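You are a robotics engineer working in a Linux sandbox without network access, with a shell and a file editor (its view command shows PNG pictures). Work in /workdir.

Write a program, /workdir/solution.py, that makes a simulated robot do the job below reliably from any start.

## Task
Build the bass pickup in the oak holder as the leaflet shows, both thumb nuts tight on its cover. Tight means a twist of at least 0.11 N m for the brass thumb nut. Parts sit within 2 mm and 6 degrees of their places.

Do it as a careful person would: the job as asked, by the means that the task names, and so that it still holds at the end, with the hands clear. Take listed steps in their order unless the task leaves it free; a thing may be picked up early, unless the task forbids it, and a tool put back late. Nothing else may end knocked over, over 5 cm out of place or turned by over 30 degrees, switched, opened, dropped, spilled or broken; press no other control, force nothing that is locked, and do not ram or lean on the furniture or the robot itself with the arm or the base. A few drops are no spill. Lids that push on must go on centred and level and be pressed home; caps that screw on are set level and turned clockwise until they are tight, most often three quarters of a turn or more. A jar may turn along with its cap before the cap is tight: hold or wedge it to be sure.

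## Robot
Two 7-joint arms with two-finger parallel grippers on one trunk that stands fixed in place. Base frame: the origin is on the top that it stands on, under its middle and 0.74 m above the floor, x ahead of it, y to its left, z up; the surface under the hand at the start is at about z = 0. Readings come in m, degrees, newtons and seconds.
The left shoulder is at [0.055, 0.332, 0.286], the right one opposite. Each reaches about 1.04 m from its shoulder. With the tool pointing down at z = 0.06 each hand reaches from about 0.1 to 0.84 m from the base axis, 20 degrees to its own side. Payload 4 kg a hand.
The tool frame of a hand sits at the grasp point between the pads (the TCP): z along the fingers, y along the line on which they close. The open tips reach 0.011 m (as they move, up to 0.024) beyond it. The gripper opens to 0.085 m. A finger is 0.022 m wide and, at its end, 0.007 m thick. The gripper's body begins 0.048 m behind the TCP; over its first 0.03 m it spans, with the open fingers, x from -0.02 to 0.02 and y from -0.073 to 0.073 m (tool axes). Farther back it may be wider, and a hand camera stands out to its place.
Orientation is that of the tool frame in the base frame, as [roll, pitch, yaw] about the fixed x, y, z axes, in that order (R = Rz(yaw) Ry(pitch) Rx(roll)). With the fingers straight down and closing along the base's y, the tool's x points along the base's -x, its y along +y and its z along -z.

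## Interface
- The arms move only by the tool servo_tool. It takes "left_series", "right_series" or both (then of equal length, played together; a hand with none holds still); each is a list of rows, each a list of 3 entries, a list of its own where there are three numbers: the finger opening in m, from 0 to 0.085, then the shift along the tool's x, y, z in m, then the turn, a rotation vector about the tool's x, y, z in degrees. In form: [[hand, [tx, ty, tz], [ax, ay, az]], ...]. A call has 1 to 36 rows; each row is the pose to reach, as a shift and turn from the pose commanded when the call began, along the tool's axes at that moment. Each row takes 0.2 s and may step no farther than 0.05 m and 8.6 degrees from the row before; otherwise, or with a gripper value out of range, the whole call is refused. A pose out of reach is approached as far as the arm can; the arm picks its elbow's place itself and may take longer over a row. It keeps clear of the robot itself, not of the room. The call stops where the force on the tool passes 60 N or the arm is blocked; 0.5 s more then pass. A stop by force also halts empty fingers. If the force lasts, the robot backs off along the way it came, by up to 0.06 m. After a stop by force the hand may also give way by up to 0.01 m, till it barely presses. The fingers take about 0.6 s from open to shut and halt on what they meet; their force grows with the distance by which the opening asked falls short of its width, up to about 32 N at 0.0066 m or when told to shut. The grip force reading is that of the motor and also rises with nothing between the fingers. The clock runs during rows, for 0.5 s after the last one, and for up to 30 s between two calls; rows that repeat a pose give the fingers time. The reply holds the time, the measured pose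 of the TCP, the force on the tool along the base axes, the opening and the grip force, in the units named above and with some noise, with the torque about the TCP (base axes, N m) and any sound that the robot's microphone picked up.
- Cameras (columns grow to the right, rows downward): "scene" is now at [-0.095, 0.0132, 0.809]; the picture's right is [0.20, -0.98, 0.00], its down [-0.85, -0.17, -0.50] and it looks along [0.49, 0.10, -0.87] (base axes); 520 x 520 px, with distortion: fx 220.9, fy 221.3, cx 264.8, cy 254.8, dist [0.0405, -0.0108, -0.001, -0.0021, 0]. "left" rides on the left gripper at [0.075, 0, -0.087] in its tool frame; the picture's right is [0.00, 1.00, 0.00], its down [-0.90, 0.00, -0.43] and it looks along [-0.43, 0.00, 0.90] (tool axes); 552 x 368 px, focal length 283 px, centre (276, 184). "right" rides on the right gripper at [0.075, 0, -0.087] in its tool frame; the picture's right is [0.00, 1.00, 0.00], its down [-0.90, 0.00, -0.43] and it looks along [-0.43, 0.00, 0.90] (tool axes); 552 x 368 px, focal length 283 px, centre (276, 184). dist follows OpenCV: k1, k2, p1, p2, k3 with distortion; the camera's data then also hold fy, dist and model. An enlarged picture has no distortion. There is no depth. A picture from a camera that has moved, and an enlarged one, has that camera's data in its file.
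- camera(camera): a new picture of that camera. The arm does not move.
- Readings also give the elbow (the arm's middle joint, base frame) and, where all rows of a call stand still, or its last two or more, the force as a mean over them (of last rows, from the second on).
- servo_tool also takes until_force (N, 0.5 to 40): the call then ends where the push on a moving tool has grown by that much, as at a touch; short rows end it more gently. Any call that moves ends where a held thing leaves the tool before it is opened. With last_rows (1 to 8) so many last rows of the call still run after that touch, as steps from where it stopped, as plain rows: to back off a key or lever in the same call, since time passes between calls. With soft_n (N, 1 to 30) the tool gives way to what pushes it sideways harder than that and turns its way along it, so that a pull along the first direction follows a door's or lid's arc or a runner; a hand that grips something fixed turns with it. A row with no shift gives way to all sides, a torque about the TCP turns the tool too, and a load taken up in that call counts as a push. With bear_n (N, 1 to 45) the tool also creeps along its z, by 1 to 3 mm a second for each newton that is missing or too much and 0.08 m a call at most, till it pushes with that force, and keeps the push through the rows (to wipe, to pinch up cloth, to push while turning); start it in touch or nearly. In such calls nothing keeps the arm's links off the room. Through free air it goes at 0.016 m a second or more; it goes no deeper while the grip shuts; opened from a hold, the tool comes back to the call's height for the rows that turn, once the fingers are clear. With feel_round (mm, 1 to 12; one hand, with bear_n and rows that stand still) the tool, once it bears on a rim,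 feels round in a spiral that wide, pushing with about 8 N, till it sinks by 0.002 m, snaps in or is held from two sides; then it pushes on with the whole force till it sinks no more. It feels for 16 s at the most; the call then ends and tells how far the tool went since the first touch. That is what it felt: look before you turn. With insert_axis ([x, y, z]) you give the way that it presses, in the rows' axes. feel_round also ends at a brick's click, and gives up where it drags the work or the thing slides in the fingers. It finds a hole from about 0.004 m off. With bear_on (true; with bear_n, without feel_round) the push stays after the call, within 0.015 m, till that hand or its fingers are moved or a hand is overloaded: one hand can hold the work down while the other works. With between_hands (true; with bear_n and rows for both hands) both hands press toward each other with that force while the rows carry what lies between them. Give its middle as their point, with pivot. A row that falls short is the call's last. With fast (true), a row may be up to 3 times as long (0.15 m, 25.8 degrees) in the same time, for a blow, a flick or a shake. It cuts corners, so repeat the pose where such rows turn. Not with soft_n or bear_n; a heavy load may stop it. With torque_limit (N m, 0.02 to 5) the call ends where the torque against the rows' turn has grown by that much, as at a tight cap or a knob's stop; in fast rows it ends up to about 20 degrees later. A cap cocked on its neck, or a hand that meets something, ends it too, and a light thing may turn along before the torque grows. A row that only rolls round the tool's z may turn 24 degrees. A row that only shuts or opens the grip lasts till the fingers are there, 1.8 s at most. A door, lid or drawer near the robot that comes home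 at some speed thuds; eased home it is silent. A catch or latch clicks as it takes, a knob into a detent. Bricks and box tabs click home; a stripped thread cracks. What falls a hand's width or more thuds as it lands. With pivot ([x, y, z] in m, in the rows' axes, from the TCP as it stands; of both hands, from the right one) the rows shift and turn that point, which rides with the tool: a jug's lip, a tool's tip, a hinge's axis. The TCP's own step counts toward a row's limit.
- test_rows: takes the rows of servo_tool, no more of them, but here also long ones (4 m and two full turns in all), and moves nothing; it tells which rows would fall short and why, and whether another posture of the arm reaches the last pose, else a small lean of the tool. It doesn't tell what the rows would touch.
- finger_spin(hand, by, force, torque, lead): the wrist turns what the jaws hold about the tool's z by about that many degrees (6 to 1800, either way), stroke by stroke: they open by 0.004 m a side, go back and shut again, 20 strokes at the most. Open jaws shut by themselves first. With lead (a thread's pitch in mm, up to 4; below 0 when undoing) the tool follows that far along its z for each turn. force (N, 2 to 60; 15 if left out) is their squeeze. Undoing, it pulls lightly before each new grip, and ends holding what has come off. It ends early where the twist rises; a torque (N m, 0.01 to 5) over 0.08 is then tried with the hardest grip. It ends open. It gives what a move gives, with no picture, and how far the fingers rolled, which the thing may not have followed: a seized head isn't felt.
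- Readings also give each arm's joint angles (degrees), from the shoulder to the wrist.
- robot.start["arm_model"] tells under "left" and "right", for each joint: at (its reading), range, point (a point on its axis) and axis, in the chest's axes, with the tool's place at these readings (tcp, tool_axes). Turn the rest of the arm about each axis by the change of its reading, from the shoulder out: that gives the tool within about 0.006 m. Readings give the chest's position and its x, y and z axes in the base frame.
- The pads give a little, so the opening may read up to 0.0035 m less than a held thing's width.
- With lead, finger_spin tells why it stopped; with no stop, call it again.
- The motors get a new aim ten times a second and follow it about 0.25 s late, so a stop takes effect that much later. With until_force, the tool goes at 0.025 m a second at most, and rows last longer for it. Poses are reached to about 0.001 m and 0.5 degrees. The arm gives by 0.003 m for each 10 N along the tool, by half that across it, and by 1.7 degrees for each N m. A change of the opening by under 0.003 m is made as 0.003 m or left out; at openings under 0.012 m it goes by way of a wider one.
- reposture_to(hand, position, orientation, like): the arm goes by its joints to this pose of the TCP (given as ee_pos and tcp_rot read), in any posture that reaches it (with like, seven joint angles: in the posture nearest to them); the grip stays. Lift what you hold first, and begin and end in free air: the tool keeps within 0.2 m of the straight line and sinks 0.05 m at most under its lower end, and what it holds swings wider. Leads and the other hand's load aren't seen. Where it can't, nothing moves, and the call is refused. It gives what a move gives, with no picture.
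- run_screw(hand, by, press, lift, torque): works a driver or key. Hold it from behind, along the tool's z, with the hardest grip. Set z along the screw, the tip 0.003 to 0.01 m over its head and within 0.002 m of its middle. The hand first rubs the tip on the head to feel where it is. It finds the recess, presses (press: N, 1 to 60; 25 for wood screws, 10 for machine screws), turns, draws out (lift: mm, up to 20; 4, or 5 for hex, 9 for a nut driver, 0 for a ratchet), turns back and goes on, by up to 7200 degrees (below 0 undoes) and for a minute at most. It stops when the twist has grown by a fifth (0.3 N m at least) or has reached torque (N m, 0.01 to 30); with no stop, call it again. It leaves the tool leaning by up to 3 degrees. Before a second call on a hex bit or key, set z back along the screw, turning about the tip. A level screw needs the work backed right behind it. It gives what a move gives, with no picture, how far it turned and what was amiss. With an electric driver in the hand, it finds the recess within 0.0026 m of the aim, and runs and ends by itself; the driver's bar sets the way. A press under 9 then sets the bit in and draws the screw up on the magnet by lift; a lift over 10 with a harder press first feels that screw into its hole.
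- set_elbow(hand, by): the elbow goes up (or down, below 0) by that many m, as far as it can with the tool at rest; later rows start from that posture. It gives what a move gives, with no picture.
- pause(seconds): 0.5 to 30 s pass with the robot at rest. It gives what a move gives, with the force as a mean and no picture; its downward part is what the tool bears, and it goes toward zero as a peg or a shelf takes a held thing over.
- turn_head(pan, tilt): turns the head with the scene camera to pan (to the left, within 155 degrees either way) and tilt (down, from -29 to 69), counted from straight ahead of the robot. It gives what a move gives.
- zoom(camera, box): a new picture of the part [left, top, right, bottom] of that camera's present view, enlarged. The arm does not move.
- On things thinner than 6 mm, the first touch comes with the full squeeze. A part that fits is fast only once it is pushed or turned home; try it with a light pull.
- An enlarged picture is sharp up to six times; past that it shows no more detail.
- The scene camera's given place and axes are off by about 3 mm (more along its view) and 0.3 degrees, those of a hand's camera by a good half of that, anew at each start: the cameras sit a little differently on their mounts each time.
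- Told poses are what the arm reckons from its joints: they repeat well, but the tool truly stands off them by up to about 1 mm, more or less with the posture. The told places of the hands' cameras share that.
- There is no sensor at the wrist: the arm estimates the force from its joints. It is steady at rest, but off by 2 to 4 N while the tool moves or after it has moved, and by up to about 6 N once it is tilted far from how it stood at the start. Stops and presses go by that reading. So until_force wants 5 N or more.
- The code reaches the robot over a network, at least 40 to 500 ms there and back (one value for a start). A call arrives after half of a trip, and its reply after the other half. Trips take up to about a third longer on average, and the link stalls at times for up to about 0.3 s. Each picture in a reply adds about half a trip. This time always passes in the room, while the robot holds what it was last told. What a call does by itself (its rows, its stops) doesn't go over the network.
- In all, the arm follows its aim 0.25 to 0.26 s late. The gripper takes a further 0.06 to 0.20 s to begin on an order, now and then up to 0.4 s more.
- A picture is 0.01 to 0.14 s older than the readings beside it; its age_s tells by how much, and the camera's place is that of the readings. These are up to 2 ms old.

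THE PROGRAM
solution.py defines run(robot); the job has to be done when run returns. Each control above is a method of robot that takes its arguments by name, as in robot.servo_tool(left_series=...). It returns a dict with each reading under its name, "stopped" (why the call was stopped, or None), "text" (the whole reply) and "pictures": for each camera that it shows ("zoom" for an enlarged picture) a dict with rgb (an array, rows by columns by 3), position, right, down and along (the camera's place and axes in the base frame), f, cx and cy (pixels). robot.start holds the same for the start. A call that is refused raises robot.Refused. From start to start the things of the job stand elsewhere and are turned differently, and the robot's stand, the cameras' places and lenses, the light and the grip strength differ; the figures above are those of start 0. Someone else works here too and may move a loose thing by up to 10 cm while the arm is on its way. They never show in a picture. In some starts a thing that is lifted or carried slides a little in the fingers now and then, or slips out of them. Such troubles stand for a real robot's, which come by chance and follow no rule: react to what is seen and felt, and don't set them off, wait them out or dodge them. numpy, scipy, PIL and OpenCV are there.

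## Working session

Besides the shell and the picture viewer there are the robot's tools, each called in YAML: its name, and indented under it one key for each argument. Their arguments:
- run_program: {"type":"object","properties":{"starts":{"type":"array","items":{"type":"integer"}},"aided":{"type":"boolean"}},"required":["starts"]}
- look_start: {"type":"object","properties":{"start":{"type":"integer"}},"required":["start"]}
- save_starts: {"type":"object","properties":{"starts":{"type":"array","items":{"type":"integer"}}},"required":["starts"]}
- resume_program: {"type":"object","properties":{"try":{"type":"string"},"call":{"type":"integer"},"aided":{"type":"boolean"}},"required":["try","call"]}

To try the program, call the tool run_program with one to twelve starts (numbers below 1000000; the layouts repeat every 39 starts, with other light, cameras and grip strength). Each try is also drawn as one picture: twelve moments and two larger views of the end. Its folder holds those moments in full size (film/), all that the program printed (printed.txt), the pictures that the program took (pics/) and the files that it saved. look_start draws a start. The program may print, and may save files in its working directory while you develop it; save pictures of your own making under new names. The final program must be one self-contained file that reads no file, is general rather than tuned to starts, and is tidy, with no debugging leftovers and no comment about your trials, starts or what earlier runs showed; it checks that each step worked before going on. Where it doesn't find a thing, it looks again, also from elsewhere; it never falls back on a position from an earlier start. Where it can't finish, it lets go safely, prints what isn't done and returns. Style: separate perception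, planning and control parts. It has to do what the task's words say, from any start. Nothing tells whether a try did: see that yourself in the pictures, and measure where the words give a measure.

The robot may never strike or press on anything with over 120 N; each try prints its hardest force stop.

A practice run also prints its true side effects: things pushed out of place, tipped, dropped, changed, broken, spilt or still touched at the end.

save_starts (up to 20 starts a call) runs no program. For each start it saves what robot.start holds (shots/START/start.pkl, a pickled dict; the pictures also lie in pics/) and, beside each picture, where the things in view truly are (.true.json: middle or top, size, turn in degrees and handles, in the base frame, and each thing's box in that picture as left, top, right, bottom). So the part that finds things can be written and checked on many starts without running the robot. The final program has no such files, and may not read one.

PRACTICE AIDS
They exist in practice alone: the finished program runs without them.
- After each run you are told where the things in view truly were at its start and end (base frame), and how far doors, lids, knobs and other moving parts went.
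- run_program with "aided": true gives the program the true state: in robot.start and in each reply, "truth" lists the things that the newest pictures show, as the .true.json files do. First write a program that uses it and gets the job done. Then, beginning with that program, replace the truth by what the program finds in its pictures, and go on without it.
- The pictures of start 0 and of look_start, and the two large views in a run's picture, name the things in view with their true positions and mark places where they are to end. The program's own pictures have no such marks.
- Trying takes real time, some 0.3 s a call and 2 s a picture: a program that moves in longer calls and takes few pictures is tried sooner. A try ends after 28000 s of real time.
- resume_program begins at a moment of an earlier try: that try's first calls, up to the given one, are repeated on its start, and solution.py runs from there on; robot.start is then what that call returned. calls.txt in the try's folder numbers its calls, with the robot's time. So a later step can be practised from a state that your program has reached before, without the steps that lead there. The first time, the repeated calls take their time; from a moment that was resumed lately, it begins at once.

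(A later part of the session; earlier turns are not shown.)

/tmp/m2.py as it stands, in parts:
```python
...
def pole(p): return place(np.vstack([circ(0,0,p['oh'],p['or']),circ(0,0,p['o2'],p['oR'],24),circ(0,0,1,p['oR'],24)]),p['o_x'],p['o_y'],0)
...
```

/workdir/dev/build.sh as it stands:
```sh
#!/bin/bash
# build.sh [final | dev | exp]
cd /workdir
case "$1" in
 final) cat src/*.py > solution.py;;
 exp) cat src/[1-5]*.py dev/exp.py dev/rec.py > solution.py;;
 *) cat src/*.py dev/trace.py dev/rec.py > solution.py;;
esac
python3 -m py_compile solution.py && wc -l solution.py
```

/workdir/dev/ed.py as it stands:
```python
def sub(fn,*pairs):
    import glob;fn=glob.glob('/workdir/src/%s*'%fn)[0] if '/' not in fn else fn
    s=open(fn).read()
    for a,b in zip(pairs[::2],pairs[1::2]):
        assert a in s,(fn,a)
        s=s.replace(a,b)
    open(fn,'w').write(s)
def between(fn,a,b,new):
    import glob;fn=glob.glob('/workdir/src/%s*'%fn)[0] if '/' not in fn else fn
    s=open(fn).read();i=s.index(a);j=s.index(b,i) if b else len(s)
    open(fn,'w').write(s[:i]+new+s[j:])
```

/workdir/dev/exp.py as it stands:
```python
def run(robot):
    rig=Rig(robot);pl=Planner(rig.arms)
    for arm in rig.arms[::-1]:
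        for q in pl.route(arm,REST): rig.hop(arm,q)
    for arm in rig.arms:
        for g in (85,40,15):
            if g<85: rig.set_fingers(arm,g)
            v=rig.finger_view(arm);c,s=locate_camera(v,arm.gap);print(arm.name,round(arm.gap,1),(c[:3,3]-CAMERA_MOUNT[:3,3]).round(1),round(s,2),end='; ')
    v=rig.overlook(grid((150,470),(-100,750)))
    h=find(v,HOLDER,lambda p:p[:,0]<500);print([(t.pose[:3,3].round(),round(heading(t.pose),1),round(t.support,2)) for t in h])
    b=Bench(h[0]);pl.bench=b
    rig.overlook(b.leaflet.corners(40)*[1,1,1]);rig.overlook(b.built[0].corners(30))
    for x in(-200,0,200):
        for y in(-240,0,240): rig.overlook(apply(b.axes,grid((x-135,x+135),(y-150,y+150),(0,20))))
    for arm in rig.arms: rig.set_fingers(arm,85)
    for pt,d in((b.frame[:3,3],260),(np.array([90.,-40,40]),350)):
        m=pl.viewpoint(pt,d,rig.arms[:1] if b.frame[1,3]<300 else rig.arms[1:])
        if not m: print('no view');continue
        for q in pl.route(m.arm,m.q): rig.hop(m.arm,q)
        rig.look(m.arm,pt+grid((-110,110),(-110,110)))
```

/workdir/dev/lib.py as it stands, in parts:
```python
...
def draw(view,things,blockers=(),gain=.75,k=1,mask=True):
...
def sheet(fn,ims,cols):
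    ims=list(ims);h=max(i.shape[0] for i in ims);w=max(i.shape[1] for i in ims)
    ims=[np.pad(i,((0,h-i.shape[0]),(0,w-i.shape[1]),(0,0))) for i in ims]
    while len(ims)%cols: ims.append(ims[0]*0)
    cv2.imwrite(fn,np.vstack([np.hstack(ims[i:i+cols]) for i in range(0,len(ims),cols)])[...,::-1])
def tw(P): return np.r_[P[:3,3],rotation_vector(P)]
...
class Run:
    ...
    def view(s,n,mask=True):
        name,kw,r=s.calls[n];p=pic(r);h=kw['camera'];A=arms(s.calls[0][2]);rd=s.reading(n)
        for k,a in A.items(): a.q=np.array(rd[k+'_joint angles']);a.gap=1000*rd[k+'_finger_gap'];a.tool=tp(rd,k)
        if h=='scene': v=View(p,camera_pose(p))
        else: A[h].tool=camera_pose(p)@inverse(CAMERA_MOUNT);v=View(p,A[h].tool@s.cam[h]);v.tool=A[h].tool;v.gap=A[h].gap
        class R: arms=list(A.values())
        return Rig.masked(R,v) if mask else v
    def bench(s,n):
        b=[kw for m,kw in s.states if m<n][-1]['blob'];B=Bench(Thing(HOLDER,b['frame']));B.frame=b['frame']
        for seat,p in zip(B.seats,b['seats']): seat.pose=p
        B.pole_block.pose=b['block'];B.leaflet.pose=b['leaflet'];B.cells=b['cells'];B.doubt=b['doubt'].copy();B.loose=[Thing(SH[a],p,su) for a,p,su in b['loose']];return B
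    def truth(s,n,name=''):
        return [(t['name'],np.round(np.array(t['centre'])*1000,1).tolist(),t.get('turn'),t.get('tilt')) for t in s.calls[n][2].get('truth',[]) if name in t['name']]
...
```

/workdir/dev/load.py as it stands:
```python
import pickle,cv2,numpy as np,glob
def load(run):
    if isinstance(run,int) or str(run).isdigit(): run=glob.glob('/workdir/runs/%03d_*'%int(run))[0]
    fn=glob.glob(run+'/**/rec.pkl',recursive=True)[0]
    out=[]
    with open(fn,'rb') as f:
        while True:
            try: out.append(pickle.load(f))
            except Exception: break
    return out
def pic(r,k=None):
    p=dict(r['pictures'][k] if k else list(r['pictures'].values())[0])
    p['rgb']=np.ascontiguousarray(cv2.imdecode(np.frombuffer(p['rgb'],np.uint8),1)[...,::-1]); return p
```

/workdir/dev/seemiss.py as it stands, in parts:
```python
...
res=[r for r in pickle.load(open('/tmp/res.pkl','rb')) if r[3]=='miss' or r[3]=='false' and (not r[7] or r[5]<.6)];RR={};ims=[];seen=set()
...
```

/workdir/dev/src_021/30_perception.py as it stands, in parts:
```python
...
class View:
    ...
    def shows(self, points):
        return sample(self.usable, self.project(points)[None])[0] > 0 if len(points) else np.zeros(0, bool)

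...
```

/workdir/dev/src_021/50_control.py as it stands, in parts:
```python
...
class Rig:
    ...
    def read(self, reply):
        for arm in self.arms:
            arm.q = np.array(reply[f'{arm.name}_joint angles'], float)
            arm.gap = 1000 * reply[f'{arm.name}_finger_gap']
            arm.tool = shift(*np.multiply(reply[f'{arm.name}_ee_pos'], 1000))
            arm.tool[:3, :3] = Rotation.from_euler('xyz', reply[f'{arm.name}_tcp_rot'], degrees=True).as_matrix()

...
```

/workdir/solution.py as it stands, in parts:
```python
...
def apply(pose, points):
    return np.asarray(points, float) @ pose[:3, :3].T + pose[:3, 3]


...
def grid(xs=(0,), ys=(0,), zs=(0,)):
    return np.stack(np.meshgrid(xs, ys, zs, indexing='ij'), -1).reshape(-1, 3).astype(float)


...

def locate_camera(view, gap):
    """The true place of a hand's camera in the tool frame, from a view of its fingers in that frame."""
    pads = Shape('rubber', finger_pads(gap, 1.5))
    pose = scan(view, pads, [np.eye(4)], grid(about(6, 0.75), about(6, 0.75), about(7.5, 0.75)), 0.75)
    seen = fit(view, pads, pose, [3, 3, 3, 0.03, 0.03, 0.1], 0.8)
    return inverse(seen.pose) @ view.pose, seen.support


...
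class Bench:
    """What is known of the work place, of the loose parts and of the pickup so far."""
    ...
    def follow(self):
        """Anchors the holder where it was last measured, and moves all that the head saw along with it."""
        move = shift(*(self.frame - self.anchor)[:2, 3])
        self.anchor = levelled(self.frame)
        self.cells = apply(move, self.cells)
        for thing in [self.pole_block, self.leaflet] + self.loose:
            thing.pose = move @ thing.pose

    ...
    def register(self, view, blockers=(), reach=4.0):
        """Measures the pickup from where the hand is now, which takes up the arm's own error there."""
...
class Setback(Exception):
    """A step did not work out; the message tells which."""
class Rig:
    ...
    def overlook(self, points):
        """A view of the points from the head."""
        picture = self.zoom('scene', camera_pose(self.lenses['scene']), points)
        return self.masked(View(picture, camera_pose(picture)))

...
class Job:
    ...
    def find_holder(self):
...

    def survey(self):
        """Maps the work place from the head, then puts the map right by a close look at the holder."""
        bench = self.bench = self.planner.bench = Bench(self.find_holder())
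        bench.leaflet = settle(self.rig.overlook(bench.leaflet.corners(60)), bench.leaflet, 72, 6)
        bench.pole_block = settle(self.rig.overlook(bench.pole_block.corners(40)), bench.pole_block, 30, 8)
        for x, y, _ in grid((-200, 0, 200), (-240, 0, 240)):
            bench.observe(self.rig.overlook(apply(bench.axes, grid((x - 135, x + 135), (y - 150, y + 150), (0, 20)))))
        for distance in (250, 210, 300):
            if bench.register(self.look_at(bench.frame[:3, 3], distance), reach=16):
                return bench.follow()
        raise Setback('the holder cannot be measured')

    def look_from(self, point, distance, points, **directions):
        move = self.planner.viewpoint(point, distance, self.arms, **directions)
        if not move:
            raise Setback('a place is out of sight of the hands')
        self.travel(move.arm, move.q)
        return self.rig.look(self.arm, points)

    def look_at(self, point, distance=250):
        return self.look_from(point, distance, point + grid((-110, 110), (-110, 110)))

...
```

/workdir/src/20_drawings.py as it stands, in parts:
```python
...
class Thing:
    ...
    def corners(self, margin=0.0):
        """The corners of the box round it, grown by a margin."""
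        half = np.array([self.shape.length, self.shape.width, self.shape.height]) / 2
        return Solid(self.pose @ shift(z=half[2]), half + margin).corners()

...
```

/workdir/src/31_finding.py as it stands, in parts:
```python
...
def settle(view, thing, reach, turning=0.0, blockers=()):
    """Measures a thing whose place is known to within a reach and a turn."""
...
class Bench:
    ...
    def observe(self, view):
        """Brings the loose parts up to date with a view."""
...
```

```bash
cd /workdir; export OMP_NUM_THREADS=1 OPENBLAS_NUM_THREADS=1; cat dev/seemiss.py; python3 - <<'E'
import pickle,numpy as np
for r in pickle.load(open('/tmp/res.pkl','rb')):
    if r[3] in('false','miss'): print(r[0],r[1],r[2],r[3],'%.1f %.2f'%(r[4],r[5]),np.round(r[6]).astype(int),'scene' if r[7] else '',r[8])
E
```

```text
exec(open('/workdir/dev/lib.py').read())
res=[r for r in pickle.load(open('/tmp/res.pkl','rb')) if r[3]=='miss' or r[3]=='false' and (not r[7] or r[5]<.6)];RR={};ims=[];seen=set()
for rn,n,name,kind,s,su,c,*_ in res:
    key=(rn,name,kind,tuple((c/15).round()))
    if key in seen: continue
    seen.add(key);R=RR.get(rn) or RR.setdefault(rn,Run(rn));v=R.view(n,False);u=v.project(c);k=(2.6 if SH[name].round else 1.2)/s
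    im=cv2.warpAffine(v.rgb,np.array([[k,0,80-k*u[0]],[0,k,80-k*u[1]]]),(160,160),flags=cv2.INTER_CUBIC);cv2.putText(im,'%s:%d %s %s %.2f'%(rn[1:],n,name[-4:],kind[0],su),(2,10),0,.38,(255,0,0),1);cv2.putText(im,str(c.round().astype(int)),(2,155),0,.38,(255,0,0),1);ims.append(im)
sheet('pics/s0.png',ims[:40],10)
021_0 13 magnet false 1.3 0.56 [214  16   3] scene 0
021_0 13 thumb nut false 1.3 0.65 [ 238 -183    6] scene 0
021_17 13 thumb nut miss 0.6 0.00 [364 280   6] scene 0
021_19 203 pole miss 3.0 0.00 [265 234   6]  102
021_19 480 pole false 1.5 0.49 [358 181   5]  0
021_19 480 pole false 1.5 0.55 [360 156   5]  0
021_27 13 pole miss 1.2 0.00 [404 703  10] scene 0
021_27 13 pole miss 1.2 0.00 [400 875  10] scene 0
021_27 13 pole miss 1.2 0.00 [339 750  10] scene 0
021_27 13 pole false 1.3 0.73 [322 740  21] scene 0
021_27 19 pole miss 1.1 0.00 [400 875  10] scene 0
021_27 44 base plate miss 1.6 0.00 [ 11 653  19]  0
021_27 84 pole false 1.3 0.58 [259 737  21]  0
021_27 84 pole false 1.2 0.58 [235 821  10]  0
021_27 84 pole false 1.2 0.55 [235 850  10]  0
021_27 84 pole false 1.3 0.54 [235 762   9]  0
021_27 84 pole false 1.3 0.42 [235 734  10]  0
021_27 111 pole miss 2.0 0.00 [137 633  16]  0
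021_27 111 pole false 1.6 0.52 [238 756  10]  0
021_27 111 pole false 1.7 0.49 [238 727  10]  0
021_27 175 pole miss 2.6 0.00 [137 633  16]  0
021_27 426 pole false 2.4 0.45 [243 848  10]  0
021_27 426 pole false 2.6 0.53 [243 819  10]  0
021_27 426 pole false 2.5 0.48 [278 848  10]  0
021_27 426 pole false 2.9 0.43 [243 761  10]  0
021_27 426 pole false 2.7 0.46 [243 790  10]  0
021_27 426 pole false 2.8 0.48 [279 814  20]  0
021_27 426 pole false 3.0 0.67 [280 787  21]  0
021_27 426 pole false 3.2 0.81 [278 761  20]  0
021_2 751 thumb nut false 1.8 0.51 [312 279   8]  0
021_2 794 thumb nut false 3.0 0.55 [312 279   8]  0
021_29 13 pole false 1.5 0.52 [227 361   9] scene 0
021_29 19 thumb nut miss 1.2 0.00 [266 372   6] scene 0
021_29 19 pole false 1.3 0.45 [209 364  10] scene 0
021_29 19 pole false 1.3 0.55 [227 360   9] scene 0
021_29 46 pole false 2.1 0.54 [337 343  22]  0
```

```bash
cd /workdir; export OMP_NUM_THREADS=1 OPENBLAS_NUM_THREADS=1; cat > /tmp/a.py <<'E'
exec(open('/workdir/dev/lib.py').read())
ims=[]
for rn,n in (('021_27',84),('021_27',426),('021_29',46),('021_19',480),('021_19',203),('021_27',175)):
    R=Run(rn);v=R.view(n);B=R.bench(n);B.loose=[t for t in B.loose if not t.shape.round and not v.shows(t.corners(3)).all()]
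    print(rn,n,tw(B.pole_block.pose),R.truth(n,'block'),settle(v,B.pole_block,5,0).support,[round(settle(v,B.pole_block,9,3).support,2),tw(settle(v,B.pole_block,9,3).pose)])
    B.observe(v);ims.append(draw(v,B.loose+[B.pole_block],mask=False))
sheet('pics/s0.png',ims,3)
E
python3 /tmp/a.py; grep -c "pole@\[2[3-8][0-9]\.[0-9], [78]" runs/021_start27/log.txt; grep "survey" runs/021_start*/log.txt | cut -c5-200
```

```text
021_27 84 [288.2 767.2   0.   -0.   -0.   92. ] [] 0.04257035842388068 [np.float64(0.09), array([294.4, 761.6,   0. ,   0. ,   0. ,  89.7])]
021_27 426 [288.2 767.2   0.   -0.   -0.   92. ] [] 0.08165147804646919 [np.float64(0.19), array([293.9, 762.1,   0.1,   0. ,  -0. ,  90. ])]
021_29 46 [259.4 491.9  -0.1  -0.    0.   90.1] [('pole block', [259.0, 492.0, 6.0], None, 0)] 0.0 [0.0, array([268.4, 482.9,  -0.1,  -0. ,   0. ,  87.5])]
021_19 480 [211.2 343.7   0.1  -0.   -0.   89.7] [('pole block', [209.0, 342.0, 6.0], None, 0)] 0.028699809392503908 [np.float64(0.01), array([202.3, 339.6,   0.1,  -0. ,  -0. ,  92.7])]
021_19 203 [211.2 343.7   0.1  -0.   -0.   89.7] [('pole block', [209.0, 342.0, 6.0], None, 0)] 0.002999863621549387 [np.float64(0.01), array([212.3, 338. ,   0.1,  -0. ,  -0. ,  90.9])]
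021_27 175 [288.2 767.2   0.   -0.   -0.   92. ] [] 0.0 [0.0, array([279.2, 758.2,   0. ,  -0. ,  -0. ,  89.5])]
23
/021_start0/log.txt:  24  39.6 survey [334.0, 77.2, 1.0, 0.0, -0.0, 90.1] leaflet 0.90 block 0.46 {'base plate': 1, 'cover': 1, 'coil': 2, 'magnet': 2, 'thumb nut': 2, 'pole': 9}
/021_start1/log.txt:  24  32.8 survey [334.1, 77.2, 0.8, 0.0, -0.0, 89.8] leaflet 0.87 block 0.46 {'base plate': 1, 'cover': 1, 'coil': 2, 'magnet': 2, 'thumb nut': 1, 'pole': 10}
/021_start12/log.txt:  24  30.0 survey [333.6, 277.0, 1.2, 0.0, -0.0, 89.8] leaflet 0.92 block 0.48 {'base plate': 1, 'cover': 1, 'coil': 2, 'magnet': 2, 'thumb nut': 2, 'pole': 8}
/021_start17/log.txt:  26  35.0 survey [333.6, 78.4, 1.0, 0.0, -0.0, 90.1] leaflet 0.84 block 0.47 {'base plate': 1, 'cover': 1, 'coil': 2, 'magnet': 2, 'thumb nut': 2, 'pole': 10}
/021_start18/log.txt:  29  38.2 survey [283.4, 176.5, 0.5, 0.0, -0.0, 90.0] leaflet 0.90 block 0.32 {'base plate': 1, 'cover': 1, 'coil': 1, 'magnet': 6, 'thumb nut': 2, 'pole': 11}
/021_start19/log.txt:  25  51.7 survey [284.8, 127.6, 0.8, 0.0, -0.0, 89.9] leaflet 0.87 block 0.46 {'base plate': 1, 'cover': 1, 'coil': 2, 'magnet': 3, 'thumb nut': 2, 'pole': 9}
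/021_start2/log.txt:  24  34.4 survey [333.9, 77.6, 1.7, 0.0, -0.0, 90.0] leaflet 0.83 block 0.40 {'base plate': 1, 'cover': 1, 'coil': 2, 'magnet': 2, 'thumb nut': 2, 'pole': 10}
/021_start20/log.txt:  30  34.6 survey [284.8, 226.3, 0.4, -0.0, -0.0, 90.0] leaflet 0.77 block 0.11 {'base plate': 1, 'cover': 1, 'coil': 1, 'magnet': 2, 'thumb nut': 2, 'pole': 9}
/021_start27/log.txt:  26  26.8 survey [333.5, 576.2, 1.2, 0.0, -0.0, 90.0] leaflet 0.84 block 0.03 {'base plate': 1, 'cover': 1, 'coil': 2, 'magnet': 1, 'thumb nut': 2, 'pole': 3}
/021_start29/log.txt:  25  37.5 survey [333.6, 276.9, 1.1, 0.0, -0.0, 90.0] leaflet 0.86 block 0.46 {'base plate': 1, 'cover': 1, 'coil': 1, 'magnet': 2, 'thumb nut': 1, 'pole': 11}
/021_start4/log.txt:  24  41.7 survey [332.6, 476.4, 1.2, 0.0, 0.0, 90.3] leaflet 0.59 block 0.40 {'base plate': 1, 'cover': 0, 'coil': 2, 'magnet': 2, 'thumb nut': 2, 'pole': 6}
/021_start7/log.txt:  24  39.4 survey [334.1, 277.7, 0.8, 0.0, -0.0, 90.0] leaflet 0.84 block 0.46 {'base plate': 1, 'cover': 1, 'coil': 1, 'magnet': 2, 'thumb nut': 2, 'pole': 9}
```

View /workdir/pics/s0.png

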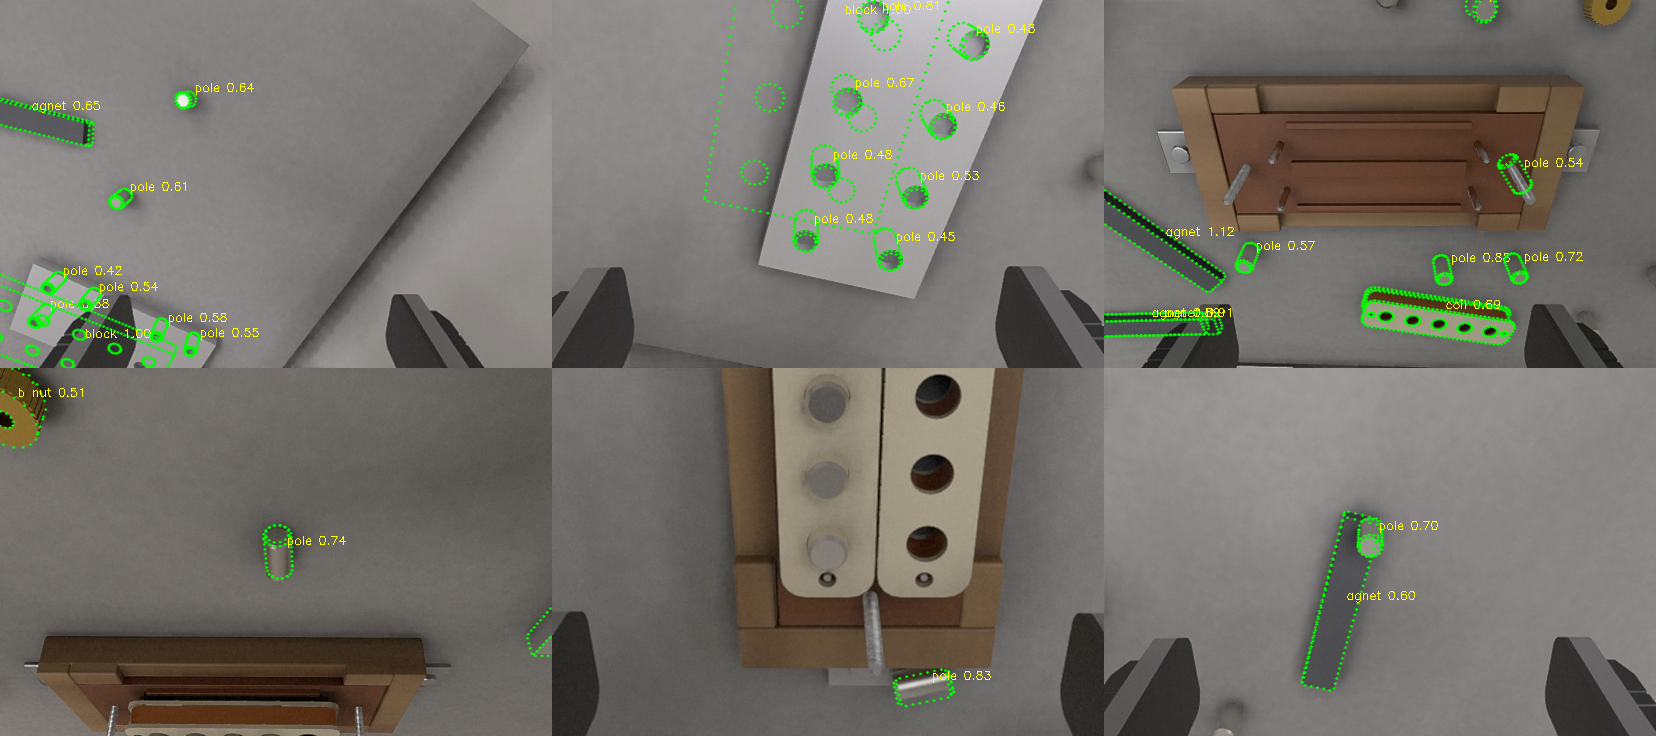

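```bash
cd /workdir; export OMP_NUM_THREADS=1 OPENBLAS_NUM_THREADS=1; cat > /tmp/e.py <<'E'
exec(open('/workdir/dev/ed.py').read())
between('60','    def survey','    def look_from','''    def survey(self):
        """Maps the work place from the head, then puts the map right by close looks."""
        bench = self.bench = self.planner.bench = Bench(self.find_holder())
        hidden = [thing for thing in (bench.leaflet, bench.pole_block) if not locate(self.rig.overlook(thing.corners(50)), thing)]
        for x, y, _ in grid((-200, 0, 200), (-240, 0, 240)):
            bench.observe(self.rig.overlook(apply(bench.axes, grid((x - 135, x + 135), (y - 150, y + 150), (0, 20)))))
        if not any(bench.register(self.look_at(bench.frame[:3, 3], distance), reach=16) for distance in (250, 210, 300)):
            raise Setback('the holder cannot be measured')
        bench.follow()
        for thing in hidden:
            with contextlib.suppress(Setback):
                locate(self.look_from(thing.middle, 280, thing.corners(50)), thing)

''')
sub('31','def locate_camera','''def locate(view, thing):
    """Moves a fixed thing from its place in the drawing to where it shows; tells whether it does."""
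    seen = settle(view, thing, thing.shape.length / 6, 6)
    if seen.support > 0.25:
        thing.pose, thing.support = seen.pose, seen.support
    return seen.support > 0.25


def locate_camera''')
E
python3 /tmp/e.py; grep -h "new \[" runs/021_start*/log.txt | grep -o "new.*" | grep -o "pole@\[[^]]*, \(19\|2[0-9]\)\.[0-9]\]" | wc -l;  for d in runs/021_start*; do echo -n "$(basename $d):$(grep -h 'new \[' $d/log.txt | grep -o 'new.*' | grep -o 'pole@\[[^]]*, \(19\|2[0-9]\)\.[0-9]\]' | wc -l) "; done; dev/build.sh dev; python3 -c "import ast;ast.parse(open('solution.py').read())"
```

```text
22
021_start0:0 021_start1:0 021_start12:6 021_start17:0 021_start18:0 021_start19:1 021_start2:0 021_start20:0 021_start27:15 021_start29:0 021_start4:0 021_start7:0 2293 solution.py
```

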